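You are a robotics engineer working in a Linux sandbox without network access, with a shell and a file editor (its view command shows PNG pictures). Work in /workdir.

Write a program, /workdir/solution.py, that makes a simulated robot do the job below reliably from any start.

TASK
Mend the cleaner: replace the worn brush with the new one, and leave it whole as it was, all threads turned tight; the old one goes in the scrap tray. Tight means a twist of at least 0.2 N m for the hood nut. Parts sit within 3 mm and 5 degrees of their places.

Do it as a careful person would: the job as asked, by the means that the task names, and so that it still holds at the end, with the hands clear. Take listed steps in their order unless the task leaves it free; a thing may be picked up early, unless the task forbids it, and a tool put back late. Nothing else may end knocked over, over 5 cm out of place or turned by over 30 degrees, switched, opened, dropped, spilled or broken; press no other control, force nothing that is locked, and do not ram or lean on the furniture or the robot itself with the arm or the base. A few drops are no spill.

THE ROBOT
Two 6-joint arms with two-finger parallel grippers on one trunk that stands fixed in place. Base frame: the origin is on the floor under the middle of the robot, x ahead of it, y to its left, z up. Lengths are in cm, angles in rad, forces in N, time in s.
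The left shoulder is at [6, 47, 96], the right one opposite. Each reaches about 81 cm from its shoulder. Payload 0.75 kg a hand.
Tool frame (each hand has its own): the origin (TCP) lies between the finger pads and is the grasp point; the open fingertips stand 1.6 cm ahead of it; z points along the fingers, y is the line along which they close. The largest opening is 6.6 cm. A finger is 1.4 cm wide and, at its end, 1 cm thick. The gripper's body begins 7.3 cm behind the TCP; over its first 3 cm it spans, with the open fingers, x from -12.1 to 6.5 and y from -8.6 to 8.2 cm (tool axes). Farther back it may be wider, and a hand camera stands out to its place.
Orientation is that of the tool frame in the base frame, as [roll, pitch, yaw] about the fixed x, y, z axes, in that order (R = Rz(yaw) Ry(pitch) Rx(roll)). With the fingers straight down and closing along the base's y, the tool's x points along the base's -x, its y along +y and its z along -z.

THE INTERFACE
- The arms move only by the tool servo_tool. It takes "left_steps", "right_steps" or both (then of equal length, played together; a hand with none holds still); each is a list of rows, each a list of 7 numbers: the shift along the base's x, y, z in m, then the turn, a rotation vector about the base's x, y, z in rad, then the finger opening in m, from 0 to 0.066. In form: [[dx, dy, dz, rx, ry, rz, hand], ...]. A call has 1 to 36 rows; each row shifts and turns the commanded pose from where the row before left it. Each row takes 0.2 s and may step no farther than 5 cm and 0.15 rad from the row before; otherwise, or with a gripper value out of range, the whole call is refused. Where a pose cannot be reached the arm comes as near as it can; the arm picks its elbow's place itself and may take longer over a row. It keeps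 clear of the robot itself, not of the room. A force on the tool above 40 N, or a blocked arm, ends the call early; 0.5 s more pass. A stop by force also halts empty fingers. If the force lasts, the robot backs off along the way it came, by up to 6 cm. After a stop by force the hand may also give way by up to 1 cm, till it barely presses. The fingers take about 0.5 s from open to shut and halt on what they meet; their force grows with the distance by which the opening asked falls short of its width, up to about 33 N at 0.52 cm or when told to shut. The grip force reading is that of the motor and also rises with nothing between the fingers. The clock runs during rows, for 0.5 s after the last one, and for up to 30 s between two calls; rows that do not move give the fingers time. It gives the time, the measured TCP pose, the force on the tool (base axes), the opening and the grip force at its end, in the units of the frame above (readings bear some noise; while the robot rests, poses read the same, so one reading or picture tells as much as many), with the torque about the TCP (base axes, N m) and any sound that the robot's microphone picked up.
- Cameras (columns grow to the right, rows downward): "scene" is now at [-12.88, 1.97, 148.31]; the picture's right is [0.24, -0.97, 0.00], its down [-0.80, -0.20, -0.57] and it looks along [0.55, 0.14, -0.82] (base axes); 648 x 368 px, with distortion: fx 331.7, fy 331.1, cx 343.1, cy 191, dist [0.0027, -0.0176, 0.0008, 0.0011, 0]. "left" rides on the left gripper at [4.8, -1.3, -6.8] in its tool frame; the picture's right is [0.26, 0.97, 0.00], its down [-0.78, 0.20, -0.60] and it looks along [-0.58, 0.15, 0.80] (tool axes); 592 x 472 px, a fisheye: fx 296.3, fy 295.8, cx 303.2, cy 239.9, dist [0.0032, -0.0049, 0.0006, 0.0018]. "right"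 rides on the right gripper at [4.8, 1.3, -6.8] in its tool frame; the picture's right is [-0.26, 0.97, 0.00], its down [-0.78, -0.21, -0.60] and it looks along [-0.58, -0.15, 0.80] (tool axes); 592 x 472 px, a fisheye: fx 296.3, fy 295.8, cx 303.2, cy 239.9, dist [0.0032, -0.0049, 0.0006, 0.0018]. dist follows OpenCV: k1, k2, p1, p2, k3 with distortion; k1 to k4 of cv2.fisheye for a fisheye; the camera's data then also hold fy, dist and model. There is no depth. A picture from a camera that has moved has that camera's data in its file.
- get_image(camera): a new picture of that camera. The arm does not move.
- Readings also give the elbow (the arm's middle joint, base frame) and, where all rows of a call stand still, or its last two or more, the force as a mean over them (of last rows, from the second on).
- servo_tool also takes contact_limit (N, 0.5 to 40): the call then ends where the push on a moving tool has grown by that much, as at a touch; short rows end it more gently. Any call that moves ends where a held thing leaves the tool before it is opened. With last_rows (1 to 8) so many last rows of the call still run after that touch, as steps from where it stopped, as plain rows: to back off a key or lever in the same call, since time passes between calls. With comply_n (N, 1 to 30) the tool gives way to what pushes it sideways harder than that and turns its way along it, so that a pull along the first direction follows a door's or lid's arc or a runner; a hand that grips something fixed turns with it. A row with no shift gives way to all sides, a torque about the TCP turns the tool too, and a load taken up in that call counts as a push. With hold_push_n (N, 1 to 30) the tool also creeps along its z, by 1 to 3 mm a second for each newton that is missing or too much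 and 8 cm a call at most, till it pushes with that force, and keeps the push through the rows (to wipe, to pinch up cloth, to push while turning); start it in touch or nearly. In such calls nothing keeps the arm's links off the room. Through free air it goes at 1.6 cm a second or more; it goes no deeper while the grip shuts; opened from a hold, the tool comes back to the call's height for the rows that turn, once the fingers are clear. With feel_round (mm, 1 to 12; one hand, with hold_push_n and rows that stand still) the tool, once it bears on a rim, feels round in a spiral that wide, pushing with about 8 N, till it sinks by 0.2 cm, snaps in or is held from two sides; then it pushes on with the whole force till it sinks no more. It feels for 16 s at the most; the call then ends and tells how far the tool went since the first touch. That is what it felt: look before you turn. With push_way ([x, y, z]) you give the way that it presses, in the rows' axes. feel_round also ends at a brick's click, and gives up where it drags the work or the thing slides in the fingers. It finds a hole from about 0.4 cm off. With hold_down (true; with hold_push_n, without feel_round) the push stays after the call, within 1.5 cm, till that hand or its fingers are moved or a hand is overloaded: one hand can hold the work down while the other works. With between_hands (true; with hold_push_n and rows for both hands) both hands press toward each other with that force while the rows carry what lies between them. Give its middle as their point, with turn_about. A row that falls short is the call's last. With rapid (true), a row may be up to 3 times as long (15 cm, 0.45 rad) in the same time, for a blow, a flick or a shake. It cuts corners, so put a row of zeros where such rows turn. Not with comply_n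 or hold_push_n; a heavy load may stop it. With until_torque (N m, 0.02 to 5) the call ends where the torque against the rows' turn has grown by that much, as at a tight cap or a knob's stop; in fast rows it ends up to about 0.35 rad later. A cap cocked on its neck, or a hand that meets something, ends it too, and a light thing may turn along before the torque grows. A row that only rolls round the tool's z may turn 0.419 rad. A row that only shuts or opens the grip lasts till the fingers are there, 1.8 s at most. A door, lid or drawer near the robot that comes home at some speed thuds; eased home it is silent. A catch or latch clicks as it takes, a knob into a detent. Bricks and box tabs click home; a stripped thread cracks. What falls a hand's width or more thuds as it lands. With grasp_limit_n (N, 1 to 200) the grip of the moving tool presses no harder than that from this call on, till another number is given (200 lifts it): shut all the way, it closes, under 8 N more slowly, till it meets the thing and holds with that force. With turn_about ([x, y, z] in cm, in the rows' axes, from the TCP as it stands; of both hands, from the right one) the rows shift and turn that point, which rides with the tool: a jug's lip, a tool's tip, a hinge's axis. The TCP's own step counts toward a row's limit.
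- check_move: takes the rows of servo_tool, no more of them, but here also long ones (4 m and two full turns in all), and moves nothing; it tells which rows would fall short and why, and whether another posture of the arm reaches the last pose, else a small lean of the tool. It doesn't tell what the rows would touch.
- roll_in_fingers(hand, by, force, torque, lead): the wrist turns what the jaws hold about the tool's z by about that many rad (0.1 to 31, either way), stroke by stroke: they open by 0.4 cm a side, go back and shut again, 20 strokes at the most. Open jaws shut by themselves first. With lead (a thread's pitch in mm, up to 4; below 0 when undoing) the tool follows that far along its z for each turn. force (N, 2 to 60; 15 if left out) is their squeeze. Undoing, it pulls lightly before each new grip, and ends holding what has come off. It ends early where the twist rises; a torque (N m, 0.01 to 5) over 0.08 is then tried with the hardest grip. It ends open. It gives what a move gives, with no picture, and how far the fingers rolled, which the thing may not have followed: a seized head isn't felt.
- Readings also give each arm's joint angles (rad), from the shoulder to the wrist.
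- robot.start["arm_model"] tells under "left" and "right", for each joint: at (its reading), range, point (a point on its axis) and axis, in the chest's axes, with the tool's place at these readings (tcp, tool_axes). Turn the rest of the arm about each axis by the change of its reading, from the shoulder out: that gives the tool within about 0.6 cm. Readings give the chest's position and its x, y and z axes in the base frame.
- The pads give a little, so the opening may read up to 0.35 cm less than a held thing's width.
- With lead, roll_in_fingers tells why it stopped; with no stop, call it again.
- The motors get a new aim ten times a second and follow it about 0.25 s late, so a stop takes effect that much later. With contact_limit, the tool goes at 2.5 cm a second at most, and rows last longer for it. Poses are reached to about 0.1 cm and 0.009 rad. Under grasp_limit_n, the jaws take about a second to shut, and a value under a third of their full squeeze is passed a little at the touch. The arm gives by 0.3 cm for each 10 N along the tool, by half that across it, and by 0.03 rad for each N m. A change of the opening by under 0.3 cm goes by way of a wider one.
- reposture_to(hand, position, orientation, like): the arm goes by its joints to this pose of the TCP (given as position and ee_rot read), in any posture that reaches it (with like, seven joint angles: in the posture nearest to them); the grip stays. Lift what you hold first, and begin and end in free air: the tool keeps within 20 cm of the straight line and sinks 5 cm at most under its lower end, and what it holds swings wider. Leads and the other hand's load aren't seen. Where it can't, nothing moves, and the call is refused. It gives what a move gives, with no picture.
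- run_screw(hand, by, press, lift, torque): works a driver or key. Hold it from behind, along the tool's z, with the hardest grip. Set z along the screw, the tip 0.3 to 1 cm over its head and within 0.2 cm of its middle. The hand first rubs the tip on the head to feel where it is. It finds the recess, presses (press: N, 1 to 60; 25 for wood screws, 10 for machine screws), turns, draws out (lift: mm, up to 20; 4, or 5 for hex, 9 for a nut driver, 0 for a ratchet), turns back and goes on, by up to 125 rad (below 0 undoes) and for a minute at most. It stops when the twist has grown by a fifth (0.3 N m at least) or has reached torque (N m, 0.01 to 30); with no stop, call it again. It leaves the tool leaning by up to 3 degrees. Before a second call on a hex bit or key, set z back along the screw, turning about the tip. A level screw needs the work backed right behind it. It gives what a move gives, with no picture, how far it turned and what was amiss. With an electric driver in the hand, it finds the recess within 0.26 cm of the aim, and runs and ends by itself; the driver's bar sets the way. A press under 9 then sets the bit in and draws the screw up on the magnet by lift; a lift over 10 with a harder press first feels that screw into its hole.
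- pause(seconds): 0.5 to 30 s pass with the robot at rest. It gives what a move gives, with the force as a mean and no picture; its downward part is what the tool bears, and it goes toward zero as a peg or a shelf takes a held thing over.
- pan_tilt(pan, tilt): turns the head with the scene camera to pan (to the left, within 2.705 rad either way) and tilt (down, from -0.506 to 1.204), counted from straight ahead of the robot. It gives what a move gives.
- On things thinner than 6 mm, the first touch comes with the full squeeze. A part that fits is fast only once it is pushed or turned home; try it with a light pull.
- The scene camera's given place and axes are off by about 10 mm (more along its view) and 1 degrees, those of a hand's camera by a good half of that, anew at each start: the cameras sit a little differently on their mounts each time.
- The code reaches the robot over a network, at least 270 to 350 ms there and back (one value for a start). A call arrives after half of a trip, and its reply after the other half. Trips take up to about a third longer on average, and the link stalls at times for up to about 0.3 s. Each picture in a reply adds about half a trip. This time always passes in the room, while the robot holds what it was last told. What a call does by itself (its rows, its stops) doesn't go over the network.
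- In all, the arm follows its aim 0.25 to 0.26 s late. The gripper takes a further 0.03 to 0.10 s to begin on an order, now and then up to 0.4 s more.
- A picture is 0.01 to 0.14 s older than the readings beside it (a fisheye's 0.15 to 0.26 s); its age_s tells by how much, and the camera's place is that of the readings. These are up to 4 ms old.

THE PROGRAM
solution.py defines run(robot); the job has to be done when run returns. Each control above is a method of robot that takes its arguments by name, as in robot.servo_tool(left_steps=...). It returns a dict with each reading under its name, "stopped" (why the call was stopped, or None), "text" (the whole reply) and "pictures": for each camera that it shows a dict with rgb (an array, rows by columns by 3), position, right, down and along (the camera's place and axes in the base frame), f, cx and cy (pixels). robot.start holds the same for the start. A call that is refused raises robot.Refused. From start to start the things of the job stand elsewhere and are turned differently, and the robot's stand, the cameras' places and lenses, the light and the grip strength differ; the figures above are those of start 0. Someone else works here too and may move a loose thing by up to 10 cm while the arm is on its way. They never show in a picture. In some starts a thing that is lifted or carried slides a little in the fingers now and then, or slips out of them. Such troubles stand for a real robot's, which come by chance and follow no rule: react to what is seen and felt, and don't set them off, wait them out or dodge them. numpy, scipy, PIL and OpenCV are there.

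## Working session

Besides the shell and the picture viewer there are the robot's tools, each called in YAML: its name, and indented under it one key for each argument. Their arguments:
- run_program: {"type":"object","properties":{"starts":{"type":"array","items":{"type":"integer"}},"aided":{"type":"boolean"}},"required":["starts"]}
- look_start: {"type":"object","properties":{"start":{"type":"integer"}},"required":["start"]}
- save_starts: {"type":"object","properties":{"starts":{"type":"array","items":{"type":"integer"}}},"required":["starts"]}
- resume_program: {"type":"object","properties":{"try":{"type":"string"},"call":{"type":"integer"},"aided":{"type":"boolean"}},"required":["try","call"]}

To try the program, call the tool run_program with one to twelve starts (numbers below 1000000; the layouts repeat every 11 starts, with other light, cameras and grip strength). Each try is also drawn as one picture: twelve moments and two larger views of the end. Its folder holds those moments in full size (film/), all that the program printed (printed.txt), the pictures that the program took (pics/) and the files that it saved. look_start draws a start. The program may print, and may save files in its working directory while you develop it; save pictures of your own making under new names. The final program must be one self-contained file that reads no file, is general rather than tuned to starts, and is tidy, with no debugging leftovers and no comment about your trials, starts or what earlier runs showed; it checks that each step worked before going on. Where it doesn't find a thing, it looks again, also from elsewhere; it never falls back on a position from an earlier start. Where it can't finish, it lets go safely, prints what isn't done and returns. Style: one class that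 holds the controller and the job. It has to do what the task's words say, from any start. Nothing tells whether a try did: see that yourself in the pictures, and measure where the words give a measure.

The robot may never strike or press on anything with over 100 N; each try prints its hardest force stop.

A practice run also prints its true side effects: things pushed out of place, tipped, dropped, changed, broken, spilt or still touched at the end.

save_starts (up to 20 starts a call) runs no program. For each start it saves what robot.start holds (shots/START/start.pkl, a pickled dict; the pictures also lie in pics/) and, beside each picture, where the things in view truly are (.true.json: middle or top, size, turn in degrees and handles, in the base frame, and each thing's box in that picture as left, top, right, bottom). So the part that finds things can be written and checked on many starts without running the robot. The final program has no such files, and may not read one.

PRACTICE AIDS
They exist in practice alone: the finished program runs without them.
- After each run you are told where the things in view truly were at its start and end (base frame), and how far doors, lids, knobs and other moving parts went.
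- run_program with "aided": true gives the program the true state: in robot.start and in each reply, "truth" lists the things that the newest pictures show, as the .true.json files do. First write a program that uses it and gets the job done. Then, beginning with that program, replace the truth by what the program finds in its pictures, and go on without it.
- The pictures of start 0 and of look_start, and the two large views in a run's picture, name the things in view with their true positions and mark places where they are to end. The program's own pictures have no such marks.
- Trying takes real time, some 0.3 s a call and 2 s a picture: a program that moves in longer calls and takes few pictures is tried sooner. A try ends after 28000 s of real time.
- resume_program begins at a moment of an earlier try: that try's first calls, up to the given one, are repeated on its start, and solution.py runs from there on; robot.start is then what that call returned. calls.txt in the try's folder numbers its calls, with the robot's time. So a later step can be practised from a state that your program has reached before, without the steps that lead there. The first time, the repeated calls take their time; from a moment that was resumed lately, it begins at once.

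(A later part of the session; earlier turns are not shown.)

```bash
cd /workdir; sed -n 860,1190p dev/mender.py; cat dev/dbg.py
```

```text
        cramped = []
        for pose in sorted(poses, key=awkwardness)[:120]:
            reached = self.within_reach(pose)
            if self.solve(reached, self.joints) is not None:
                cramped.append((self.room(reached, thing.width + 1.6, thing), pose))
                if cramped[-1][0] > 0.55:
                    return pose
        room, pose = max(cramped, key=lambda option: option[0], default=(-1, None))
        if room < 0.1:
            raise RuntimeError(f"the hand has no room at the {thing.kind}")
        return pose

    @staticmethod
    def grip_pose(thing, yaw=0.0, lean=0.0):
        """The hand's pose in a thing's axes when it holds it."""
        aside = 0.05 if thing.kind == "nut" else 0.35
        return (upright(z=thing.tips + 0.4 + 0.4 * abs(lean), yaw=yaw) @ DOWN @ frame(turn=(0, lean, 0))
                @ frame((-aside, 0, 0.4 - FINGERTIP)))

    def choose_grip(self, thing):
        yaws = np.arange(24) * np.pi / 12 if thing.round else (0, np.pi)
        grips = [self.grip_pose(thing, yaw, lean) for yaw, lean in product(yaws, np.arange(-0.8, 0.81, 0.1))]
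        return inv(thing.pose) @ self.plainest([thing.pose @ grip for grip in grips], thing)

    def choose_turn(self, pose):
        """The pose for the held part, turned as suits the hand if the part is round."""
        yaws = np.arange(24) * np.pi / 12 if self.held.round else [0]
        return self.plainest([pose @ upright(yaw=yaw) @ inv(self.held.pose) for yaw in yaws], self.held) @ self.held.pose

    def plan_parking(self, thing):
        """Picks a bare place near the cleaner where the hand can put a part down and take it up again."""
        size = corners_of(thing).max(0)[:2]
        others = [(other.pieces[0], other.parking if other.place in ("cleaner", "hand") else other.pose)
                  for other in self.things if other is not thing and other.place]
        boxes = [apply(pose, piece["corners"])[:, :2] for piece, pose in others if pose is not None]
        spots = sorted(product(BENCH[self.free], (0, np.pi / 2)),
                       key=lambda spot: norm(spot[0] - (0, 11, 0)) + 6 * spot[1] + 3 * max(0, 2 - spot[0][1]))
        for margin, (centre, yaw) in product((2.2, 1.4), spots):
            half = (size[::-1] if yaw else size) + margin
            if (np.any(np.all(np.abs(BENCH[~self.free] - centre)[:, :2] < half, 1))
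                    or any(np.all((box.min(0) < centre[:2] + half) & (box.max(0) > centre[:2] - half)) for box in boxes)):
                continue
            pose = upright(*centre, yaw)
            hand = pose @ self.grip_pose(thing)
            if norm(between(hand, self.within_reach(hand))[3:]) < 0.06 and self.room(hand, thing.width + 1.6, thing) > 0.7:
                thing.parking = pose
                return
        raise RuntimeError(f"there is no room on the bench for the {thing.kind}")

    # ---- Handling

    def hand_for(self, pose):
        return pose @ inv(self.held.pose)

    def close_on(self, thing):
        """Shuts the fingers on a thing and tells how it sits between them."""
        self.set_fingers(0)
        if not self.is_holding(thing):
            raise RuntimeError(f"the fingers missed the {thing.kind}")
        pose = inv(self.hand) @ thing.pose
        pose[1, 3] = 0
        return pose

    def let_go(self, thing, place, pose):
        """Eases the push, opens the fingers and notes where the part now is."""
        self.send([self.joints] * 2)
        self.set_fingers(thing.width + 1.6)
        self.note(thing, place, pose)

    def pick(self, thing):
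        """Takes up a part from the cleaner or the bench."""
        self.set_fingers(thing.width + 1.6)
        if thing.place != "cleaner":
            self.find(thing, lambda _: self.at_safe_height(thing.pose @ self.choose_grip(thing)))
        grip = self.choose_grip(thing)
        top = corners_of(thing)[:, 2].max()
        self.travel(frame(UP * (top - thing.tips + 1.2)) @ thing.pose @ grip)
        picture, before = self.look(), thing.pose
        if thing.place == "bench" and not (self.spot(thing, picture) and norm(between(before, thing.pose)[:3]) < 1):
            raise RuntimeError(f"the {thing.kind} has moved")
        self.settle(frame(UP * (top - thing.tips + 0.6)) @ thing.pose @ grip, 0.25, 0.4)
        self.settle(thing.pose @ grip, 0.15, 0.2)
        self.note(thing, "hand", self.close_on(thing))
        self.rise()
        self.look()

    def put_down(self, pose):
        """Stands the held part on the bench or in the tray."""
        pose = self.choose_turn(pose)
        self.travel(frame(UP * 3.5) @ self.hand_for(pose))
        self.look()
        self.glide(frame(UP * -0.4) @ self.hand_for(pose), pace=0.6, free=False)
        rest = self.world_pose(self.held)
        self.let_go(self.held, "bench", upright(*rest[:2, 3], pose[2, 3], yaw_of(rest)))
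        self.rise()

    def park(self, thing):
        """Puts the held part down where the bench is bare now."""
        picture = self.take_picture("scene")
        for other in (self.tray, self.new_brush):
            self.spot(other, picture)
        self.map_bench(picture)
        self.plan_parking(thing)
        self.put_down(thing.parking)
        self.spot(thing, self.look())

    def scrap(self, thing):
        """Puts the held part in the tray."""
        self.find(self.tray, lambda tray: self.at_safe_height(self.hand_for(self.choose_turn(tray.pose @ frame(0.4 * UP)))))
        self.put_down(self.tray.pose @ frame(0.4 * UP))

    def misfit(self, pose):
        """How far the held part's holes are from where a pose would have them: aside and in height."""
        thing = self.held
        holes = [(x, 0, STUD_TOP - thing.entry if thing.kind == "hood" else 0) for x in ((0,) if thing.round else (-STUD_X, STUD_X))]
        errors = apply(self.world_pose(thing), holes) - apply(pose, holes)
        return norm(errors[:, :2], axis=1).max(), errors[:, 2].mean()

    def align(self, pose, aside, height):
        """Brings the held part to a pose, by looking and correcting."""
        for _ in range(8):
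            self.look()
            errors = self.misfit(pose)
            if errors[0] < aside and abs(errors[1]) < height:
                return
            self.glide(self.hand_for(pose))

    def lower_to(self, pose):
        """Moves the held part straight down to a pose, as far as it goes, and tells how much is left."""
        self.glide(self.hand_for(pose), pace=0.5, free=False)
        return self.misfit(pose)[1]

    def fit_on(self, thing):
        """Slides the held part down its pins to its seat."""
        home = self.choose_turn(thing.home)

        def at(height):
            return frame(UP * (height - thing.seat)) @ home

        self.travel(self.at_safe_height(self.hand_for(home)))
        if thing.kind == "hood":
            self.align(at(STUD_TOP + 1), 0.25, 0.6)
            self.glide(self.hand_for(at(thing.entry + 1.2)), pace=1.0, free=False)
        for _ in range(2 * TRIES):
            self.align(at(thing.entry + 0.5), 0.07, 0.25)
            if self.lower_to(at(thing.entry - 0.9)) < 0.6:
                break
            self.glide(self.hand_for(at(thing.entry + 0.5)), free=False)
        else:
            raise RuntimeError(f"the {thing.kind} didn't go on its pins")
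        self.lower_to(at(thing.seat - 0.5))
        self.look()
        if self.misfit(home)[1] > 0.2:
            raise RuntimeError(f"the {thing.kind} didn't go down to its seat")
        self.let_go(thing, "cleaner", thing.home)
        self.rise()

    # ---- Nuts

    def rolled(self, pose, angle):
        """The pose, turned about the tool's z until the wrist's roll is at an angle."""
        reached = self.within_reach(pose)
        return self.kinematics(np.r_[self.joints_for(reached)[:5], angle])[0]

    def grip_nut(self, nut, angle):
        """Takes hold of a nut on its stud with the wrist's roll at an angle."""
        grip = nut.home @ self.grip_pose(nut)
        if norm(between(self.hand, grip)[:3]) > 1.5:
            self.set_fingers(nut.width + 1.6)
            self.travel(self.rolled(frame(UP * 2) @ grip, angle))
        else:
            self.glide(frame(UP * 0.4) @ self.hand)
            self.roll(angle)
        self.look()
        self.settle(self.rolled(grip, angle), 0.14, 0.25)
        return self.close_on(nut)

    def comes_off(self, nut, grip):
        """Pulls lightly on the gripped nut. One that follows is then in the hand."""
        start, jacobian = self.kinematics(self.joints)
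        self.follow(self.joints + np.outer(self.eased(2), PULL * GIVE * jacobian[2]), free=False)
        if self.hand[2, 3] - start[2, 3] > 0.7 and self.is_holding(nut):
            self.note(nut, "hand", grip)
        return nut is self.held

    @staticmethod
    def advance(nut, angle):
        """Notes that a nut has gone along its thread by a turn of some angle."""
        nut.home = upright(nut.home[0, 3], 0, np.clip(nut.home[2, 3] + PITCH * angle / (2 * np.pi), nut.seat, nut.seat + THREAD))

    def unscrew(self, nut):
        for _ in range(STROKES):
            grip = self.grip_nut(nut, -ROLL_SPAN)
            if not self.roll(ROLL_SPAN):
                raise RuntimeError(self.reading["stopped"])
            self.advance(nut, 2 * ROLL_SPAN)
            if nut.home[2, 3] > nut.seat + THREAD - PITCH and self.comes_off(nut, grip):
                self.rise()
                self.look()
                return
            self.let_go(nut, "cleaner", nut.home)
        raise RuntimeError("a nut didn't come off")

    def start_thread(self, nut):
        """Sets the held nut on its stud and turns it until a light pull no longer lifts it."""
        self.advance(nut, np.inf)
        for _ in range(TRIES):
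            top = nut.home @ upright(yaw=yaw_of(self.rolled(nut.home @ self.grip_pose(nut), ROLL_SPAN) @ nut.pose))
            self.travel(self.at_safe_height(self.hand_for(top)))
            self.align(frame(UP * 0.65) @ top, 0.07, 0.25)
            self.lower_to(frame(UP * -0.8) @ top)
            grip = nut.pose
            self.note(nut, "cleaner", nut.home)
            self.roll(-ROLL_SPAN, 0.25)
            if not self.comes_off(nut, grip):
                self.advance(nut, -2 * ROLL_SPAN)
                self.let_go(nut, "cleaner", nut.home)
                return
        raise RuntimeError("a nut didn't take its thread")

    def twist(self):
        """The torque (N m) with which the wrist turns the held nut down."""
        return -np.dot(self.reading["left_moment"], self.forward(self.joints)[0][:3, 2])

    def turn_tight(self):
        """Turns the held nut on in small steps. Tells whether it has come tight."""
        twists = [0.0]
        while self.command[5] > -ROLL_SPAN - 0.3 and (len(twists) < 8 or max(twists[-3:]) > SEATED_TORQUE):
            self.roll(self.command[5] - 0.04)
            twists.append(self.twist())
            if np.mean(twists[-2:]) > TIGHT_TORQUE:
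                return True
        return False

    def tighten(self, nut):
        """Runs a nut down its thread, stroke by stroke, until it is tight."""
        for _ in range(STROKES):
            self.grip_nut(nut, ROLL_SPAN)
            tight = nut.home[2, 3] < nut.seat + 0.01 and self.turn_tight()
            while not tight and self.command[5] > -ROLL_SPAN + 0.01:
                if not self.roll(-ROLL_SPAN, 0.2, until_torque=SEATED_TORQUE):
                    tight = self.turn_tight()
            self.advance(nut, -np.inf if tight else -2 * ROLL_SPAN)
            self.let_go(nut, "cleaner", nut.home)
            if tight:
                self.rise()
                return
        raise RuntimeError("a nut didn't come tight")

    # ---- The job

    def persist(self, step, *arguments):
        """Does a step; after a mishap, begins it again."""
        for attempt in range(TRIES):
            try:
                return step(*arguments)
            except RuntimeError as mishap:
                self.mishap(mishap)
                if attempt == TRIES - 1:
                    raise
                if self.held and not self.is_holding():
                    self.note(self.held, None, self.held.home)
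                if not self.held:
                    self.send([self.joints] * 2)
                    self.set_fingers(max(self.opening, self.reading["left_finger_gap"] + 1.6 * (self.opening == 0)))
                self.rise()

    def bring(self, thing, action):
        """Takes a part, unless it is in the hand, and does something with it."""
        if thing.kind == "nut" and thing.place == "cleaner":
            self.unscrew(thing)
        elif thing is not self.held:
            self.pick(thing)
        action(thing)

    def mishap(self, mishap):
        print(f"Trying again: {mishap}.")

    def survey(self):
        """Finds the tray and the new brush, and plans where the parts can wait."""
        picture = self.scene_view()
        for thing in (self.tray, self.new_brush):
            if not self.spot(thing, picture):
                self.find(thing, lambda _: self.at_safe_height(upright(*thing.pose[:3, 3]) @ DOWN))
        self.map_bench(picture)
        for thing in (self.hood, self.guard, self.bridge, *self.nuts):
            self.plan_parking(thing)

    def worn_brush(self):
        """The one of the two uncovered brushes that has lost its golden colour."""
        for x, y, yaw in ((0, 6, -1.6), (0, -1, 1.6), (3, 4, -0.8)):
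            self.travel(upright(x, y, CLEANER_TOP + 5, yaw) @ DOWN)
            picture = self.look()
            gold = self.colours(picture, self.base, *self.brushes)["gold"]
            ring = rim(1.1, 2.97, 0, 1, 36)[:, :3]
            shares = [np.nanmean([0, *self.seen_at(picture, gold, apply(brush.home, ring))]) for brush in self.brushes]
            if max(shares) > 0.4 and min(shares) < 0.5 * max(shares):
                brush = self.brushes[np.argmin(shares)]
                vars(brush).update(PARTS["worn brush"], kind="worn brush")
                return brush
        raise RuntimeError("the worn brush couldn't be told from the good one")

    def prepare(self):
        for side in ("right", "left"):
            self.stand_by(side)
        self.calibrate_camera()
        self.find_cleaner()
        self.survey()

    def finish(self):
        self.scene_view()
        self.stand_by("left")

    def mend(self):
        self.prepare()
        for thing in (*self.nuts, self.guard, self.hood, self.bridge):
            self.persist(self.bring, thing, self.park)
        worn = self.worn_brush()
        self.persist(self.bring, worn, self.scrap)
        self.new_brush.home = worn.home
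        for thing in (self.new_brush, self.bridge, self.hood, self.guard):
            self.persist(self.bring, thing, self.fit_on)
        for nut in self.nuts:
            self.persist(self.bring, nut, self.start_thread)
            self.persist(self.tighten, nut)
        self.finish()
import os
os.environ.setdefault('OMP_NUM_THREADS','1')
import sys, json, pickle, time, traceback, functools, warnings
from mender import *
import mender
np.set_printoptions(precision=2, suppress=True, linewidth=220)
CFG=json.load(open('/workdir/dev/cfg.json')) if os.path.exists('/workdir/dev/cfg.json') else {}
class Proxy:
    def __init__(s,r): s._r=r; s.calls=0; s.start=r.start; s.Refused=r.Refused; s.truth={}; s.on=None
    def __getattr__(s,n):
        f=getattr(s._r,n)
        def g(*a,**k):
            s.calls+=1; out=f(*a,**k)
            if s.on: s.on(n,k,out)
            return out
        return g
def xyz(p): return np.r_[p[:3,3],np.degrees(np.arctan2(p[1,0],p[0,0])),np.degrees(np.arccos(min(1,abs(p[2,2]))))]
def overlay(m,pic,name):
    im=cv2.resize((255*(pic['rgb'][...,::-1]/255.)**0.8).astype(np.uint8),None,fx=1.5,fy=1.5,interpolation=cv2.INTER_CUBIC)
    sc=m.screens(pic)
    for t in m.things:
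        if not t.place: continue
        P=m.world_pose(t,pic); pts=m.visible_edges(pic,t,P,sc)[0]
        if not len(pts): continue
        for u in project(pic,apply(inv(pic['pose'])@P,pts)):
            q=(u+.5)*1.5-.5; cv2.circle(im,(int(q[0]*16),int(q[1]*16)),14,{'hand':(255,0,255),'bench':(0,255,255)}.get(t.place,(0,255,0)),-1,cv2.LINE_AA,4)
    cv2.imwrite(name,im,[cv2.IMWRITE_JPEG_QUALITY,80])
class Dbg(Mender):
    depth=0; lastpic=None; step=0
    def __init__(s,robot):
        s.logf=open('log.txt','w'); os.makedirs('ov',exist_ok=True); p=Proxy(robot); p.on=s.on_call; s.seen={}
        if CFG.get('resume'):
            d=pickle.load(open(CFG['resume'],'rb')); p.calls=d.pop('calls'); p.start=d.pop('start'); s.__dict__.update(d); s.robot=p
            for t in s.things: vars(t).update(PARTS[t.kind])
        else: super().__init__(p)
    def say(s,*a): print(f"[{s.robot.calls:4d} {s.reading['t']:6.1f}]"+'  '*s.depth,*a,file=s.logf,flush=True)
    def on_call(s,n,k,out):
        snd=[l for l in out.get('text','').split('\n') if any(w in l.lower() for w in('sound','thud','click','crack','heard'))]
        if out.get('stopped') or snd: s.say('!!',n,out.get('stopped'),snd)
        if CFG.get('truth'):
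            seen={}
            for t in out.get('truth') or []:
                if 'centre' not in t or t['name'] in('leaflet','hold-down bar'): continue
                c=np.array(t['centre'],float); nm=t['name']
                if nm=='brush hood' and not hasattr(s,'W'): s.W=inv(upright(*np.round(c[:2],1),74,np.pi/4))
                if hasattr(s,'W'): seen.setdefault(nm,[]).append((*np.round(apply(s.W,c),2).tolist(),round((t['yaw']+135+180)%360-180,1),t.get('tilt')))
            for nm,v in seen.items():
                if s.seen.get(nm)!=v and not(s.held and s.held.kind.split()[-1] in nm and not CFG.get('truth')>1): s.say('   TRUE',nm,v)
                s.seen[nm]=v
    def state(s): return {k:v for k,v in s.__dict__.items() if k not in('robot','logf','lastpic','depth')}
    def ckpt(s):
        d=s.state(); d['calls']=s.robot.calls; d['start']={k:v for k,v in s.robot.start.items() if k!='pictures'}; pickle.dump(d,open(f'ck{s.step:02d}_{s.robot.calls}.pkl','wb')); s.say('== step',s.step)
    def take_picture(s,camera='left'):
        pic=super().take_picture(camera); pic['n']=s.robot.calls
        if CFG.get('pkl',1):
            d=s.state(); d['pic']={k:v for k,v in pic.items() if k not in('tone','rgb')}; d['png']=cv2.imencode('.png',pic['rgb'])[1]
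            d['things']=[{k:v for k,v in vars(t).items() if k!='pieces'} for t in s.things]; d['held']=[t is s.held for t in s.things]
            for k in('base','hood','guard','bridge','nuts','brushes','new_brush','tray'): d.pop(k)
            pickle.dump(d,open(f"ov/{pic['n']:04d}.pkl",'wb'))
        return pic
    def look(s,*a,**k):
        h=s.hand; pic=super().look(*a,**k); d=between(h,s.hand)
        s.say('look m=%.2f'%pic['match'],'hand',xyz(s.hand),'corr',d[:3],'%.1fdeg'%np.degrees(norm(d[3:])),*(['held m=%.2f'%s.held.match,s.held.pose[:3,3],np.degrees(between(DOWN,s.held.pose)[3:]) if not s.held.round else np.degrees(s.held.pose[:2,2]),'at',xyz(s.world_pose(s.held))] if s.held else []))
        overlay(s,pic,f"ov/{pic['n']:04d}.jpg"); return pic
    def spot(s,thing,pic):
        r=super().spot(thing,pic); s.say('spot',thing.kind,r,'m=%.2f'%getattr(thing,'match',0),xyz(thing.pose)); overlay(s,pic,f"ov/{pic['n']:04d}.jpg"); return r
    def fit_cleaner(s,pic,*a,**k):
        r=super().fit_cleaner(pic,*a,**k)
        if k or pic['model']!='fisheye': s.say('fitc m=%.2f'%pic['match'],pic['pose'][:3,3]); overlay(s,pic,f"ov/{pic['n']:04d}.jpg")
        return r
    def search(s,*a,**k):
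        t=time.process_time(); r=super().search(*a,**k); s.say('search %.2f'%r[0],None if r[1] is None else xyz(r[1]),'%.1fs'%(time.process_time()-t)); return r
    def follow(s,path,free=True):
        try: super().follow(path,free)
        finally:
            G=s.kinematics(path[-1])[0]; s.say('move' if free else 'push',len(path),xyz(G),'err',between(G,s.hand)[:3],'dq',1e3*(s.joints-path[-1]),'F',np.array(s.reading['left_force']),'gap',s.reading['left_finger_gap'])
    def roll(s,angle,*a,**k):
        r=super().roll(angle,*a,**k); s.say('roll',angle,k,'->%.3f'%s.joints[5],xyz(s.hand),'twist %.2f'%s.twist(),'gap',s.reading['left_finger_gap']); return r
    def set_fingers(s,o,**k):
        super().set_fingers(o,**k); s.say('fingers',o,k,s.reading['left_finger_gap'],s.reading['left_finger_force'],xyz(s.hand))
    def mishap(s,e): s.say('MISHAP',e); print('mishap',e)
    def steps(s):
        P=functools.partial
        def worn(): s.worn=s.worn_brush(); s.new_brush.home=s.worn.home
        return ([s.prepare]+[P(s.persist,s.bring,t,s.park) for t in(*s.nuts,s.guard,s.hood,s.bridge)]+[worn,lambda:s.persist(s.bring,s.worn,s.scrap)]
            +[P(s.persist,s.bring,t,s.fit_on) for t in(s.new_brush,s.bridge,s.hood,s.guard)]
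            +[f for n in s.nuts for f in(P(s.persist,s.bring,n,s.start_thread),P(s.persist,s.tighten,n))]+[s.finish])

    def mend(s):
        for s.step,f in list(enumerate(s.steps()))[s.step:CFG.get('until',99)]: s.ckpt(); f()
        s.step+=1; s.ckpt()
def traced(name):
    def g(s,*a,**k):
        s.say('>',name,*[x.kind for x in a if hasattr(x,'kind')]); s.depth+=1
        try: r=getattr(super(Dbg,s),name)(*a,**k)
        finally: s.depth-=1
        if name=='calibrate_camera': s.say('mount',s.mount[:3,3],cv2.Rodrigues(s.mount[:3,:3])[0].ravel().round(4).tolist())
        if name.startswith('sight'): s.say('stand',r,xyz(inv(s.stand)))
        if name=='plan_parking': s.say('parking',xyz(a[0].parking))
        if name=='worn_brush': s.say('worn',xyz(r.home))
        return r
    setattr(Dbg,name,g)
for n in 'calibrate_camera sight_cleaner_from_head sight_cleaner_from_hand scene_view find plan_parking pick put_down scrap align fit_on unscrew start_thread worn_brush tighten turn_tight'.split():
    if hasattr(Mender,n): traced(n)
def run(robot):
    t=time.time(); m=Dbg(robot)
    try:
        if CFG.get('exp'):
            import importlib; importlib.import_module(CFG['exp']).go(m)
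        else: m.mend()
        print('done')
    except Exception as e:
        m.say(traceback.format_exc()); print('FAILED at step',m.step,repr(e))
    print('calls',m.robot.calls,'t',m.reading['t'],'real %.0f'%(time.time()-t),'cpu %.0f'%time.process_time())
```

run_program:
  starts: [0,7,2,8]
  aided: true

```text
start 0: the program ran to its end; ended at 783 s after 389 calls; force stops 0; side effects: bu bridge is still touched; picture: runs/024_start0/film.png
truly, at the start (base frame, cm): new brush middle [52.4, 38.8, 76.3], turned 24.0 degrees; brush hood middle [52.0, 18.7, 81.3], turned -135.0 degrees; splash guard middle [52.0, 18.7, 84.8], turned -135.0 degrees; hood nut middle [55.9, 22.7, 85.9], turned -135.0 degrees; hood nut middle [48.0, 14.8, 85.9], turned -135.0 degrees; scrap top [34.3, 11.0, 74.4], turned -135.0 degrees; scrap tray middle [34.3, 11.0, 75.2], turned -135.0 degrees; leaflet middle [69.9, 2.6, 87.3], turned -142.0 degrees
truly, at the end (base frame, cm): fitted brush middle [53.2, 20.0, 80.7], turned -135.0 degrees; new brush middle [50.8, 17.5, 80.7], turned 24.0 degrees; bearing bridge middle [52.1, 18.7, 83.7], turned -135.0 degrees; brush hood middle [44.3, 26.5, 77.0], turned -134.0 degrees; splash guard middle [59.9, 36.3, 74.4], turned -135.0 degrees; hood nut middle [29.4, 18.4, 74.7], turned -89.0 degrees; hood nut middle [33.5, 21.5, 74.7], turned -74.0 degrees; worn brush middle [34.6, 10.6, 76.7], turned -135.0 degrees; scrap top [34.3, 10.9, 74.4], turned -135.0 degrees; scrap tray middle [34.3, 10.9, 75.2], turned -135.0 degrees; leaflet middle [69.9, 2.6, 87.3], turned -142.0 degrees; hold-down bar middle [73.2, 40.0, 74.6], turned -46.0 degrees; hold-down bar middle [76.7, 43.5, 74.6], turned -45.0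 degrees
mishap the bridge didn't go down to its seat
mishap the bridge didn't go down to its seat
mishap the bridge didn't go down to its seat
mishap the bridge didn't go down to its seat
mishap the bridge didn't go down to its seat
FAILED at step 9 RuntimeError("the bridge didn't go down to its seat")
calls 389 t 782.6 real 1081 cpu 52

start 7: the program ran to its end; ended at 1272 s after 585 calls; force stops 0; side effects: none; picture: runs/024_start7/film.png
truly, at the start (base frame, cm): new brush middle [50.6, 28.8, 76.3], turned 52.0 degrees; brush hood middle [55.5, 15.2, 81.3], turned -135.0 degrees; splash guard middle [55.5, 15.2, 84.8], turned -135.0 degrees; hood nut middle [59.5, 19.2, 85.9], turned -135.0 degrees; hood nut middle [51.5, 11.2, 85.9], turned -135.0 degrees; scrap top [42.2, 9.4, 74.6], turned -134.0 degrees; scrap tray middle [42.2, 9.4, 75.5], turned -134.0 degrees
truly, at the end (base frame, cm): bearing bridge middle [55.6, 15.2, 83.7], turned -135.0 degrees; brush hood middle [55.4, 15.2, 81.3], turned -135.0 degrees; splash guard middle [55.5, 15.2, 84.8], turned -135.0 degrees; hood nut middle [59.5, 19.2, 85.9], turned 140.0 degrees; hood nut middle [51.5, 11.2, 85.9], turned -38.0 degrees; worn brush middle [42.7, 9.7, 76.9], turned -134.0 degrees; scrap top [42.2, 9.4, 74.6], turned -134.0 degrees
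done
calls 585 t 1271.5 real 1672 cpu 72

start 2: the program ran to its end; ended at 1229 s after 564 calls; force stops 0; side effects: none; picture: runs/024_start2/film.png
truly, at the start (base frame, cm): new brush middle [65.5, 11.0, 76.3], turned -133.0 degrees; brush hood middle [52.0, 11.7, 81.3], turned -135.0 degrees; splash guard middle [52.0, 11.7, 84.8], turned -135.0 degrees; hood nut middle [55.9, 15.6, 85.9], turned -135.0 degrees; hood nut middle [48.0, 7.7, 85.9], turned -135.0 degrees; scrap top [42.9, -0.5, 74.6], turned 5.0 degrees; scrap tray middle [42.9, -0.5, 75.5], turned 5.0 degrees
truly, at the end (base frame, cm): bearing bridge middle [52.0, 11.7, 83.7], turned -135.0 degrees; brush hood middle [52.0, 11.6, 81.3], turned -135.0 degrees; splash guard middle [52.0, 11.6, 84.8], turned -135.0 degrees; hood nut middle [55.9, 15.6, 85.9], turned -24.0 degrees; hood nut middle [48.0, 7.7, 85.9], turned -45.0 degrees; worn brush middle [43.5, -1.3, 76.9], turned -113.0 degrees; scrap top [42.9, -0.5, 74.6], turned 5.0 degrees; scrap tray middle [42.9, -0.6, 75.5], turned 5.0 degrees
done
calls 564 t 1228.9 real 1599 cpu 66

start 8: the program ran to its end; ended at 1304 s after 612 calls; force stops 1, the hardest at 40 N; side effects: none; picture: runs/024_start8/film.png
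truly, at the start (base frame, cm): new brush middle [38.0, 9.5, 76.3], turned -131.0 degrees; brush hood middle [52.0, 11.7, 81.3], turned -135.0 degrees; splash guard middle [52.0, 11.7, 84.8], turned -135.0 degrees; hood nut middle [55.9, 15.6, 85.9], turned -135.0 degrees; hood nut middle [48.0, 7.7, 85.9], turned -135.0 degrees; scrap top [52.9, -0.6, 74.4], turned 110.0 degrees; scrap tray middle [52.9, -0.6, 75.2], turned 110.0 degrees
truly, at the end (base frame, cm): bearing bridge middle [52.1, 11.7, 83.7], turned -135.0 degrees; brush hood middle [52.1, 11.7, 81.3], turned -135.0 degrees; splash guard middle [52.1, 11.6, 84.8], turned -135.0 degrees; hood nut middle [55.9, 15.6, 85.9], turned -23.0 degrees; hood nut middle [48.0, 7.7, 85.9], turned -120.0 degrees; worn brush middle [53.3, -0.8, 76.7], turned -86.0 degrees; scrap top [52.9, -0.6, 74.4], turned 110.0 degrees
mishap the brush has moved
mishap stopped in row 8 (left hand): the force on the tool passed its limit at 40 N (the readings are from after the stop); the commanded pose is now the measured one
done
calls 612 t 1303.4 real 1712 cpu 75
```

```bash
cd /workdir; cat dev/sl; grep -n "== step" runs/024_start0/log.txt; dev/sl 024_start0 296 345 | cut -c1-230
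```

```text
#!/bin/bash
# sl run from_call to_call
awk -v a=$2 -v b=$3 '{n=substr($0,2,4)+0} /^\[/ && n>=a && n<=b' /workdir/runs/$1/log.txt | grep -v "solar\|^  " | sed 's/dq \[[^]]*\]//; s/  */ /g; s/\[ /[/g' | cut -c1-${4:-200}
1:[   0    0.0] == step 0
48:[  21   41.3] == step 1
145:[ 101  216.6] == step 2
235:[ 178  379.7] == step 3
260:[ 196  416.4] == step 4
289:[ 216  458.1] == step 5
314:[ 234  494.4] == step 6
320:[ 237  502.6] == step 7
345:[ 255  541.1] == step 8
384:[ 284  597.0] == step 9
[296 621.3] look m=0.85 hand [-16.59 -5.99 15.94 179.92 3.85] corr [-0.03 0.04 -0.07] 0.1deg held m=0.96 [0.3 0.01 1.83] [-0.27 -0.32 -0.12] at [-16.89 -6.1 14.11 0.06 3.59]
[296 621.3] > fit_on bridge
[297 624.3] push 3 [-16.59 -5.99 16.54 179.92 3.85] err [0.01 0.16 -0.68] F [-2.6 2.9 -5.1] gap 2.33
[298 627.6] move 8 [0.31 -0. 16.43 179.88 0.42] err [-0.16 -0.05 -0.01] F [-6. 3.5 -2.9] gap 2.33
[298 627.6] > align
[299 627.6] look m=0.65 hand [0.22 0.01 16.37 -179.91 0.6 ] corr [0.06 0.06 -0.04] 0.1deg held m=0.94 [0.3 0.01 1.82] [-0.29 -0.16 -0.16] at [-0.1 -0. 14.55 0.25 0.27]
[300 630.7] move 4 [0.31 0. 14.32 179.84 0.33] err [-0.01 0.07 0.07] F [-4.9 3. -2.4] gap 2.33
[301 630.7] look m=0.74 hand [0.29 0.1 14.53 179.65 0.41] corr [-0. 0.02 0.14] 0.1deg held m=0.96 [0.3 0.01 1.82] [-0.25 -0.15 -0.16] at [-0.01 0.09 12.71 -0.19 0.19]
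[302 633.6] move 3 [0.31 0. 14.32 179.84 0.29] err [-0. 0.05 -0.13] F [-5.3 4.7 -2.7] gap 2.33
[303 633.6] look m=0.83 hand [0.29 0.07 14.31 179.89 0.17] corr [-0.01 0.02 0.12] 0.0deg held m=0.94 [0.3 0.01 1.82] [-0.28 -0.13 -0.15] at [-0.02 0.07 12.49 0.04 0.18]
[304 636.6] move 3 [0.31 0. 14.32 179.85 0.31] err [0.13 -0.06 0.3 ] F [-9.8 5.9 -2.2] gap 2.33
[305 636.6] look m=0.66 hand [0.43 -0.06 14.61 179.9 0.48] corr [-0.01 0. -0.01] 0.0deg held m=0.96 [0.3 0.01 1.82] [-0.23 -0.17 -0.17] at [0.12 -0.06 12.79 0.07 0.28]
[306 639.5] move 3 [0.31 -0. 14.32 179.83 0.29] err [0.03 -0.01 0.06] F [-3.5 1.9 -2.3] gap 2.33
[307 639.5] look m=0.58 hand [0.33 -0.05 14.44 -179.95 0.54] corr [-0.01 -0.03 0.05] 0.1deg held m=0.96 [0.3 0.01 1.83] [-0.23 -0.22 -0.16] at [0.01 -0.05 12.61 0.21 0.24]
[308 642.4] move 3 [0.31 -0. 14.33 179.84 0.31] err [0.02 -0.05 0.11] F [-7.9 5.2 -2.8] gap 2.33
[309 642.4] look m=0.76 hand [0.32 -0.06 14.48 179.65 0.59] corr [-0. -0.01 0.04] 0.1deg held m=0.94 [0.3 0.01 1.83] [-0.2 -0.2 -0.16] at [0.01 -0.07 12.65 -0.19 0.33]
[310 645.4] move 3 [0.31 -0. 14.32 179.84 0.28] err [0.11 0.05 0.21] F [-6.3 4.9 -1.4] gap 2.33
[311 645.4] look m=0.79 hand [0.38 0.05 14.56 179.59 0.16] corr [-0.03 -0. 0.03] 0.0deg held m=0.94 [0.3 0.01 1.82] [-0.32 -0.15 -0.16] at [0.08 0.06 12.74 -0.25 0.19]
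[312 648.3] move 3 [0.31 0. 14.32 179.84 0.35] err [0.03 -0.09 0.18] F [-1.2 0.1 -0.9] gap 2.33
[313 648.3] look m=0.60 hand [0.33 -0.08 14.48 179.92 0.58] corr [-0. 0.02 -0.02] 0.1deg held m=0.94 [0.3 0.01 1.82] [-0.19 -0.21 -0.17] at [0.03 -0.09 12.66 0.09 0.36]
[314 651.2] move 3 [0.31 -0. 14.32 179.83 0.28] err [0.02 0.11 -0.2 ] F [-1.4 0.3 -2.5] gap 2.33
[315 653.8] push 5 [0.31 -0. 12.92 179.83 0.28] err [0.04 0.02 -0.4 ] F [3. -3.2 -2. ] gap 2.33
[316 656.6] push 6 [0.31 -0. 10.62 179.83 0.28] err [0.05 -0.03 0.82] F [-8.6 3.6 7.8] gap 2.33
[317 656.6] look m=0.80 hand [0.37 -0.02 11.39 179.82 0.32] corr [0. 0.02 -0.05] 0.1deg held m=0.87 [0.3 0.01 1.8 ] [-0.11 -0.15 -0.15] at [0.06 -0.02 9.6 -0.03 0.19]
[317 656.6] MISHAP the bridge didn't go down to its seat
[318 660.2] push 6 [0.37 -0.02 16.4 179.82 0.32] err [0.05 -0.02 -0.19] F [12.1 -7.2 0.3] gap 2.33
[318 660.2] > fit_on bridge
[319 662.4] move 3 [0.31 -0.01 16.4 179.85 0.19] err [0.11 -0.05 0.18] F [-0.9 1. -0.5] gap 2.33
[319 662.4] > align
[320 662.4] look m=0.66 hand [0.4 -0.05 16.55 179.83 0.24] corr [-0.02 0.01 -0.02] 0.0deg held m=0.94 [0.3 0.01 1.79] [-0.27 -0.2 -0.16] at [0.09 -0.05 14.77 -0.02 0.16]
[321 665.5] move 4 [0.31 -0. 14.29 179.84 0.33] err [0.08 -0.02 -0.26] F [6.9 -4.3 0.2] gap 2.33
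[322 665.5] look m=0.68 hand [0.39 -0.05 14.06 179.8 0.21] corr [-0. -0.03 0.02] 0.1deg held m=0.93 [0.3 0.01 1.79] [-0.21 -0.23 -0.16] at [0.08 -0.05 12.27 -0.04 0.17]
[323 668.5] move 3 [0.31 -0. 14.29 179.84 0.31] err [0.05 0.04 -0.16] F [3.6 -2.8 -1.6] gap 2.33
[324 668.5] look m=0.75 hand [0.35 0.04 14.23 179.79 0.17] corr [-0.01 -0. 0.1 ] 0.1deg held m=0.94 [0.31 0.01 1.79] [-0.37 -0.18 -0.16] at [0.05 0.04 12.44 -0.05 0.24]
[325 671.9] push 5 [0.31 0. 12.88 179.84 0.41] err [0.02 -0.02 -0.3 ] F [10.3 -7.3 -0.1] gap 2.33
[326 674.7] push 6 [0.31 0. 10.58 179.84 0.41] err [0.02 -0.06 0.84] F [-7. 3.5 9.2] gap 2.33
[327 674.7] look m=0.61 hand [0.32 -0.04 11.37 179.79 0.28] corr [-0.01 0.02 -0.05] 0.1deg held m=0.88 [0.3 0.01 1.79] [-0.13 -0.09 -0.15] at [0.01 -0.04 9.58 -0.06 0.12]
[327 674.7] MISHAP the bridge didn't go down to its seat
[328 678.3] push 6 [0.32 -0.04 16.4 179.79 0.28] err [-0.12 0.05 -0.28] F [-2.4 0.9 -3.6] gap 2.33
[328 678.3] > fit_on bridge
[329 680.5] move 3 [0.31 -0.01 16.39 179.85 0.16] err [0.09 -0.09 -0.06] F [-4.7 2.3 -2.4] gap 2.33
[329 680.5] > align
[330 680.5] look m=0.67 hand [0.4 -0.1 16.32 -179.92 0.22] corr [0. 0. -0.01] 0.0deg held m=0.94 [0.31 0.01 1.79] [-0.31 -0.21 -0.15] at [0.1 -0.1 14.53 0.24 0.23]
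[331 683.8] move 4 [0.31 0. 14.29 179.85 0.37] err [-0.02 0.09 -0.17] F [-6.3 4.9 -2.8] gap 2.33
[332 683.8] look m=0.65 hand [0.29 0.07 14.26 179.63 0.24] corr [-0. -0.03 0.14] 0.1deg held m=0.96 [0.31 0.01 1.79] [-0.37 -0.15 -0.16] at [-0.02 0.08 12.47 -0.21 0.35]
[333 686.7] move 3 [0.31 0. 14.29 179.84 0.4 ] err [0.04 -0.01 0.12] F [2.2 -1.2 1. ] gap 2.33
[334 686.7] look m=0.65 hand [0.33 -0.02 14.48 179.88 0.23] corr [-0.02 -0.01 0.08] 0.0deg held m=0.96 [0.31 0.01 1.79] [-0.24 -0.19 -0.16] at [0.02 -0.02 12.7 0.04 0.09]
[335 690.3] push 6 [0.31 -0. 12.89 179.84 0.31] err [0.17 -0.33 1.36] F [4.7 -2.6 13.5] gap 2.33
[336 692.5] push 3 [0.31 -0. 14.29 179.84 0.31] err [0.01 -0.15 0.27] F [7.9 -4.6 1.3] gap 2.33
[336 692.5] > align
[337 692.5] look m=0.54 hand [0.31 -0.11 14.43 179.77 0.66] corr [-0.01 0.03 -0.13] 0.1deg held m=0.96 [0.31 0.01 1.79] [-0.17 0.12 -0.11] at [0. -0.12 12.64 -0.12 0.52]
[338 695.4] move 3 [0.3 -0. 14.29 179.89 0.21] err [0.07 -0.01 0.14] F [-6.3 3.8 -2.2] gap 2.33
[339 695.4] look m=0.62 hand [0.38 0.01 14.47 179.84 0.45] corr [0.01 0.03 0.04] 0.0deg held m=0.96 [0.31 0.01 1.78] [-0.32 0.18 -0.11] at [0.09 0.01 12.69 -0.05 0.2 ]
[340 698.3] move 3 [0.3 0. 14.28 179.89 0.36] err [0.01 -0.11 0.1 ] F [-7.8 4.1 -4.1] gap 2.33
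[341 698.3] look m=0.52 hand [0.31 -0.1 14.3 179.9 0.61] corr [-0. 0.01 -0.08] 0.1deg held m=0.94 [0.31 0.01 1.78] [-0.21 0.13 -0.11] at [0.01 -0.11 12.51 0.01 0.38]
[342 701.2] move 3 [0.3 -0. 14.29 179.89 0.24] err [0.09 -0.11 0.11] F [2.2 -2.8 0.3] gap 2.33
[343 701.2] look m=0.58 hand [0.38 -0.14 14.4 179.86 0.6 ] corr [-0.01 -0.03 0.01] 0.1deg held m=0.94 [0.3 0.01 1.78] [-0.21 0.15 -0.11] at [0.09 -0.14 12.62 -0.03 0.34]
[344 704.2] move 3 [0.3 -0. 14.28 179.89 0.26] err [-0.02 -0.03 0.11] F [-8.4 5.3 -2.9] gap 2.33
[345 704.2] look m=0.75 hand [0.26 -0.02 14.39 179.91 0.3 ] corr [-0.02 0. -0. ] 0.0deg held m=0.96 [0.31 0.01 1.78] [-0.24 0.13 -0.11] at [-0.04 -0.03 12.6 0.02 0.1 ]
```

View /workdir/runs/024_start7/film.png

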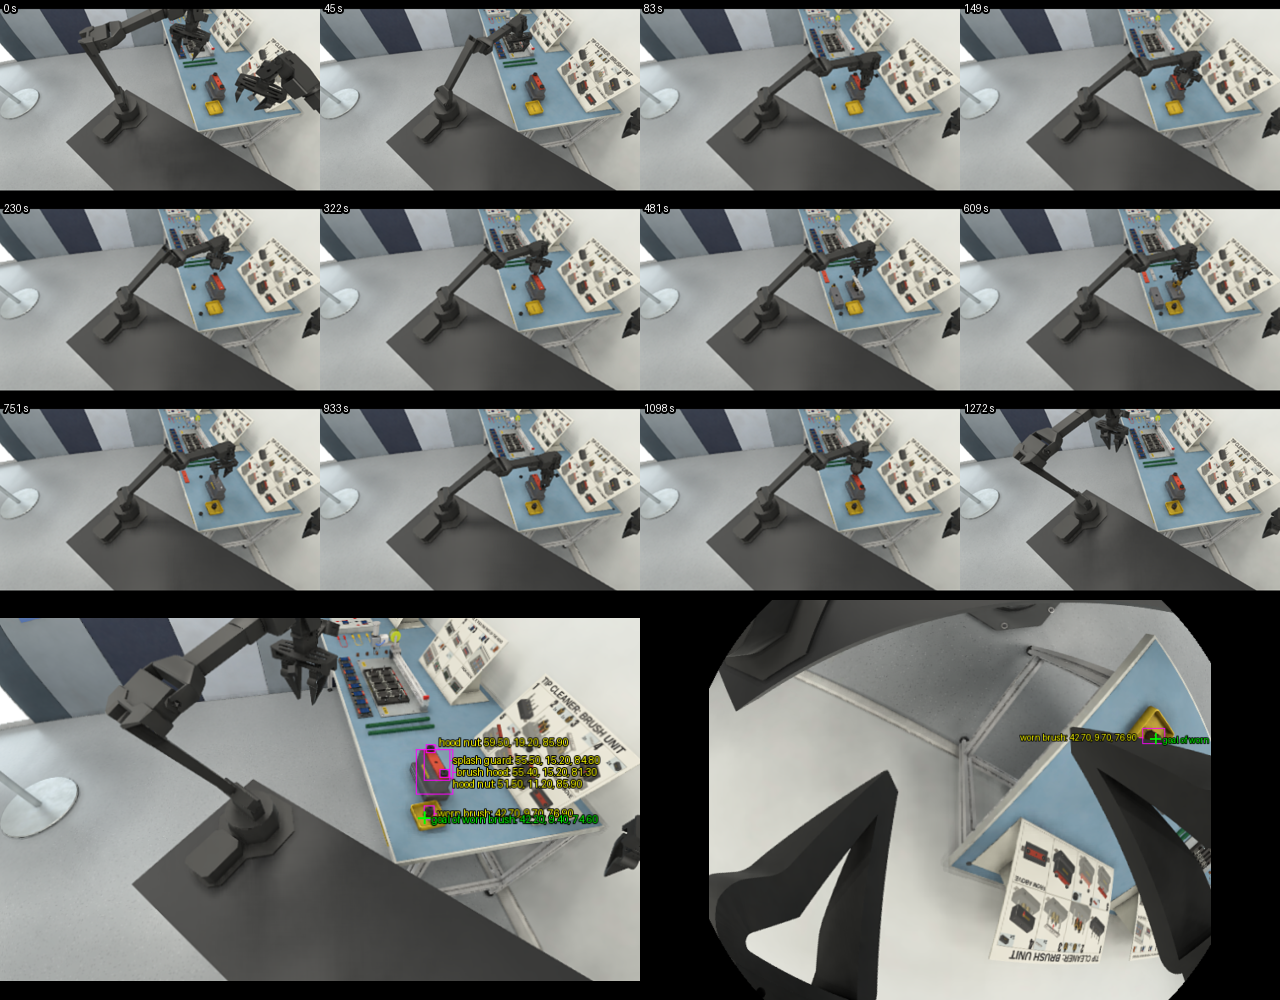

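```bash
cd /workdir; dev/sl 024_start0 216 234 | cut -c1-230; dev/sl 024_start0 284 296; grep -n "held m" runs/024_start0/log.txt | sed 's/.*\(\[ *[0-9]* *[0-9.]*\]\).*held/\1 held/' | sed 's/  */ /g' | cut -c1-150 | head -30
```

```text
[216 458.1] look m=0.87 hand [0.39 11.07 16.25 -179.4 0.64] corr [0. -0.04 0.03] 0.0deg
[216 458.1] spot hood True m=0.92 [0.05 10.97 0.07 0.58 0.07]
[216 458.1] == step 5
[216 458.1] > pick bridge
[217 460.1] fingers 4.0 {} 3.97 0.1 [0.39 11.07 16.25 -179.4 0.64]
[218 463.5] move 9 [0.34 0.02 16.2 179.91 0.01] err [0.07 0.12 -0.18] F [12.2 -7.2 0.2] gap 3.97
[219 466.0] move 4 [0.34 0.02 12.9 179.91 0.01] err [-0.15 0.1 0.08] F [10.6 -6.1 1.3] gap 3.97
[220 466.0] look m=0.91 hand [0.25 0.07 13.14 179.9 0.17] corr [0.06 -0.06 0.15] 0.3deg
[221 468.9] move 3 [0.31 0.02 12.34 179.99 0.03] err [-0.01 0.02 0.01] F [-5.6 3.7 -2.7] gap 3.97
[222 471.1] move 3 [0.31 0.02 11.09 179.99 0.03] err [0.01 -0.07 0.13] F [4. -3.1 -0.6] gap 3.97
[223 471.1] TRUE bearing bridge [(0.0, -0.0, 9.7, 0.0, 1)]
[223 472.3] fingers 0 {} 2.36 33.5 [0.33 -0.03 11.22 179.84 0.12]
[224 475.1] push 6 [0.33 -0.03 16.48 179.84 0.12] err [-0.01 -0.02 -0.14] F [6.3 -3.7 -1.5] gap 2.36
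[225 475.1] look m=0.60 hand [0.32 -0.03 16.34 179.71 0.31] corr [-0. 0.02 -0.01] 0.1deg held m=0.94 [0.38 0.01 1.85] [0.03 -0.02 -0.14] at [-0.06 -0.01 14.49 -0.15 0.28]
[226 475.1] spot tray True m=0.90 [-18.02 6.93 -0.18 -89.46 0.36]
[226 475.1] spot brush True m=0.88 [14.49 13.97 0. 0. 0.07]
[226 475.1] > plan_parking bridge
[226 475.1] parking [-17. -6. 0. 0. 0.]
[226 475.1] > put_down
[227 480.1] move 8 [-16.61 -5.9 16.44 179.85 3.41] err [-0.13 0.01 -0.42] F [15.4 -16.8 0.7] gap 2.36
[228 483.1] move 7 [-16.62 -6.01 5.35 179.86 0.04] err [0.11 -0.09 0.32] F [-10.8 13.3 -0.6] gap 2.36
[229 483.1] look m=0.77 hand [-16.53 -6.15 5.74 179.87 0.39] corr [-0.03 -0.06 0.08] 0.1deg held m=0.96 [0.38 0.01 1.86] [0.03 -0.3 -0.05] at [-16.91 -6.16 3.89 -0.07 0.57]
[230 487.6] push 10 [-16.61 -6.01 1.45 179.95 0.3 ] err [0.12 -0.05 0.38] F [-9.2 10.6 1.1] gap 2.36
[232 490.4] fingers 4.0 {} 4.03 0.0 [-16.53 -6.14 1.87 -179.96 0.48]
[233 494.4] push 12 [-16.53 -6.07 16.2 -179.97 3.66] err [-0.11 0.09 -0.56] F [11. -12.5 0.2] gap 4.03
[234 494.4] look m=0.84 hand [-16.64 -5.97 15.63 179.92 3.19] corr [-0. 0.01 -0.01] 0.0deg
[234 494.4] spot bridge True m=0.97 [-16.97 -6.21 0.02 0.08 0.02]
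[234 494.4] == step 6
[234 494.4] > worn_brush
[284 597.0] push 7 [-1.34 -0.01 16.2 179.78 0.43] err [0. 0.03 0.25] F [-8.6 5.7 -2.9] gap 3.06
[284 597.0] == step 9
[284 597.0] > pick bridge
[285 599.0] fingers 4.0 {} 3.97 0.1 [-1.33 -0. 16.48 179.88 0.6 ]
[285 599.0] > find bridge
[286 602.2] move 8 [-16.61 -6.13 16.2 -179.93 4. ] err [-0.03 0.04 -0.01] F [-6.1 6.6 -2.8] gap 3.97
[287 602.2] look m=0.92 hand [-16.65 -6.11 16.22 -179.84 3.84] corr [-0.01 -0.02 0.03] 0.1deg
[287 602.2] spot bridge True m=0.97 [-16.93 -6.17 0. 0.01 0.02]
[288 605.3] move 3 [-16.57 -6.09 16.2 180. 3.88] err [-0.06 0.15 -0.73] F [3.7 -4. -3.9] gap 3.97
[289 608.3] move 7 [-16.58 -6.17 3.6 -179.99 0.02] err [0.11 0.11 0. ] F [10.5 -11.7 -1.3] gap 3.97
[290 608.3] look m=0.81 hand [-16.47 -6.1 3.62 -179.76 0.14] corr [0. -0.04 0.02] 0.1deg
[290 608.3] spot bridge True m=0.97 [-16.86 -6.16 -0.06 0.09 0.14]
[291 611.4] move 3 [-16.52 -6.16 2.94 -179.91 0.14] err [0.04 -0.08 0.18] F [2.3 -3.2 -0.4] gap 3.97
[292 613.6] move 3 [-16.52 -6.16 1.69 -179.91 0.14] err [0.03 -0.2 0.6 ] F [-11.2 14.1 1.6] gap 3.97
[293 615.9] move 3 [-16.52 -6.16 1.69 -179.91 0.14] err [-0.1 -0.03 0.07] F [-5.9 7.3 -0.9] gap 3.97
[294 615.9] TRUE bearing bridge [(-16.97, -6.22, 0.4, 0.0, 0)]
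[294 617.1] fingers 0 {} 2.33 33.0 [-16.56 -6.2 1.77 179.85 0.23]
[295 621.3] push 12 [-16.55 -6.07 16.44 179.85 3.98] err [-0.01 0.05 -0.43] F [10.2 -11.5 0.5] gap 2.33
[296 621.3] look m=0.85 hand [-16.59 -5.99 15.94 179.92 3.85] corr [-0.03 0.04 -0.07] 0.1deg held m=0.96 [0.3 0.01 1.83] [-0.27 -0.32 -0.12] at [-16.89 -6.1 14.11 0.06 3.59]
[296 621.3] > fit_on bridge
[ 92 196.4] held m=0.90 [-0.03 0.02 2.31] [-1.27 0.03] at [ -5.63 -0.41 14.54 -73.79 2.73]
[ 96 205.1] held m=0.89 [-0.04 0.02 2.3 ] [-0.31 0.08] at [ -11.01 15.07 3.36 -134.96 1.11]
[ 169 358.8] held m=0.89 [-0.02 0.02 2.33] [-1.18 -0.17] at [ 5.68 -0.39 14.44 -73.62 3.03]
[ 173 367.9] held m=0.86 [-0.02 0.03 2.33] [-0.4 -0.11] at [ -15.94 15.9 3.56 -149.76 0.9 ]
[ 187 397.1] held m=0.85 [0.35 0. 1.71] [ 0.42 -0.33 0.17] at [-0.13 0.11 14.16 -0.02 0.5 ]
[ 191 405.4] held m=0.84 [0.36 0. 1.69] [ 0.25 -0.55 0.19] at [18.03 7.02 3.37 -0. 0.38]
[ 206 437.8] held m=0.74 [ 0.34 -0.02 5.79] [ 0.33 -0.46 0.1 ] at [-0.05 -0.04 14.11 -0.36 0.34]
[ 211 447.9] held m=0.70 [0.36 0. 5.8 ] [ 0.05 -0.32 0.06] at [ 0.07 11.18 3.42 0.07 0.42]
[ 225 475.1] held m=0.94 [0.38 0.01 1.85] [ 0.03 -0.02 -0.14] at [-0.06 -0.01 14.49 -0.15 0.28]
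[ 229 483.1] held m=0.96 [0.38 0.01 1.86] [ 0.03 -0.3 -0.05] at [-16.91 -6.16 3.89 -0.07 0.57]
[ 246 521.1] held m=0.70 [0.36 0.02 5.08] [ 0.13 -0.09] at [-1.75 0.08 14.73 -0.16 0.16]
[ 248 525.0] held m=0.75 [0.34 0.03 5.12] [0.27 0.14] at [-18.06 6.89 14.59 0.49 0.29]
[ 251 531.0] held m=0.72 [0.37 0.02 4.98] [1.01 0.05] at [-17.9 6.94 3.55 -0.12 0.36]
[ 266 563.3] held m=0.82 [0.39 0.01 5.06] [-0.05 -0.18] at [14.47 13.82 14.67 -0.09 0.38]
[ 268 567.6] held m=0.80 [0.4 0.02 5.06] [-0.21 -0.12] at [-1.76 -0.09 14.43 -0.26 0.27]
[ 270 571.0] held m=0.84 [0.39 0.02 5.03] [ 0.1 -0.33] at [-1.74 -0.12 10.5 -0.16 0.29]
[ 272 573.9] held m=0.74 [0.41 0.02 5.03] [-0.28 -0.33] at [-1.91 -0.01 10.31 -0.14 0.41]
[ 274 576.8] held m=0.74 [0.41 0.02 5.02] [-0.1 -0.29] at [-1.82 0.1 10.2 0.29 0.18]
[ 276 579.6] held m=0.79 [0.41 0.02 5.03] [-0.11 -0.25] at [-1.79 0.11 10.26 -0.16 0.19]
[ 278 582.5] held m=0.75 [0.42 0.02 5.03] [-0.26 -0.38] at [-1.74 -0.01 10.31 0.26 0.24]
[ 281 590.3] held m=0.82 [0.43 0.02 5.03] [-0.57 -0.21] at [-1.74 -0.08 4.4 -0.12 0.4 ]
[ 296 621.3] held m=0.96 [0.3 0.01 1.83] [-0.27 -0.32 -0.12] at [-16.89 -6.1 14.11 0.06 3.59]
[ 299 627.6] held m=0.94 [0.3 0.01 1.82] [-0.29 -0.16 -0.16] at [-0.1 -0. 14.55 0.25 0.27]
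[ 301 630.7] held m=0.96 [0.3 0.01 1.82] [-0.25 -0.15 -0.16] at [-0.01 0.09 12.71 -0.19 0.19]
[ 303 633.6] held m=0.94 [0.3 0.01 1.82] [-0.28 -0.13 -0.15] at [-0.02 0.07 12.49 0.04 0.18]
[ 305 636.6] held m=0.96 [0.3 0.01 1.82] [-0.23 -0.17 -0.17] at [ 0.12 -0.06 12.79 0.07 0.28]
[ 307 639.5] held m=0.96 [0.3 0.01 1.83] [-0.23 -0.22 -0.16] at [ 0.01 -0.05 12.61 0.21 0.24]
[ 309 642.4] held m=0.94 [0.3 0.01 1.83] [-0.2 -0.2 -0.16] at [ 0.01 -0.07 12.65 -0.19 0.33]
[ 311 645.4] held m=0.94 [0.3 0.01 1.82] [-0.32 -0.15 -0.16] at [ 0.08 0.06 12.74 -0.25 0.19]
[ 313 648.3] held m=0.94 [0.3 0.01 1.82] [-0.19 -0.21 -0.17] at [ 0.03 -0.09 12.66 0.09 0.36]
```

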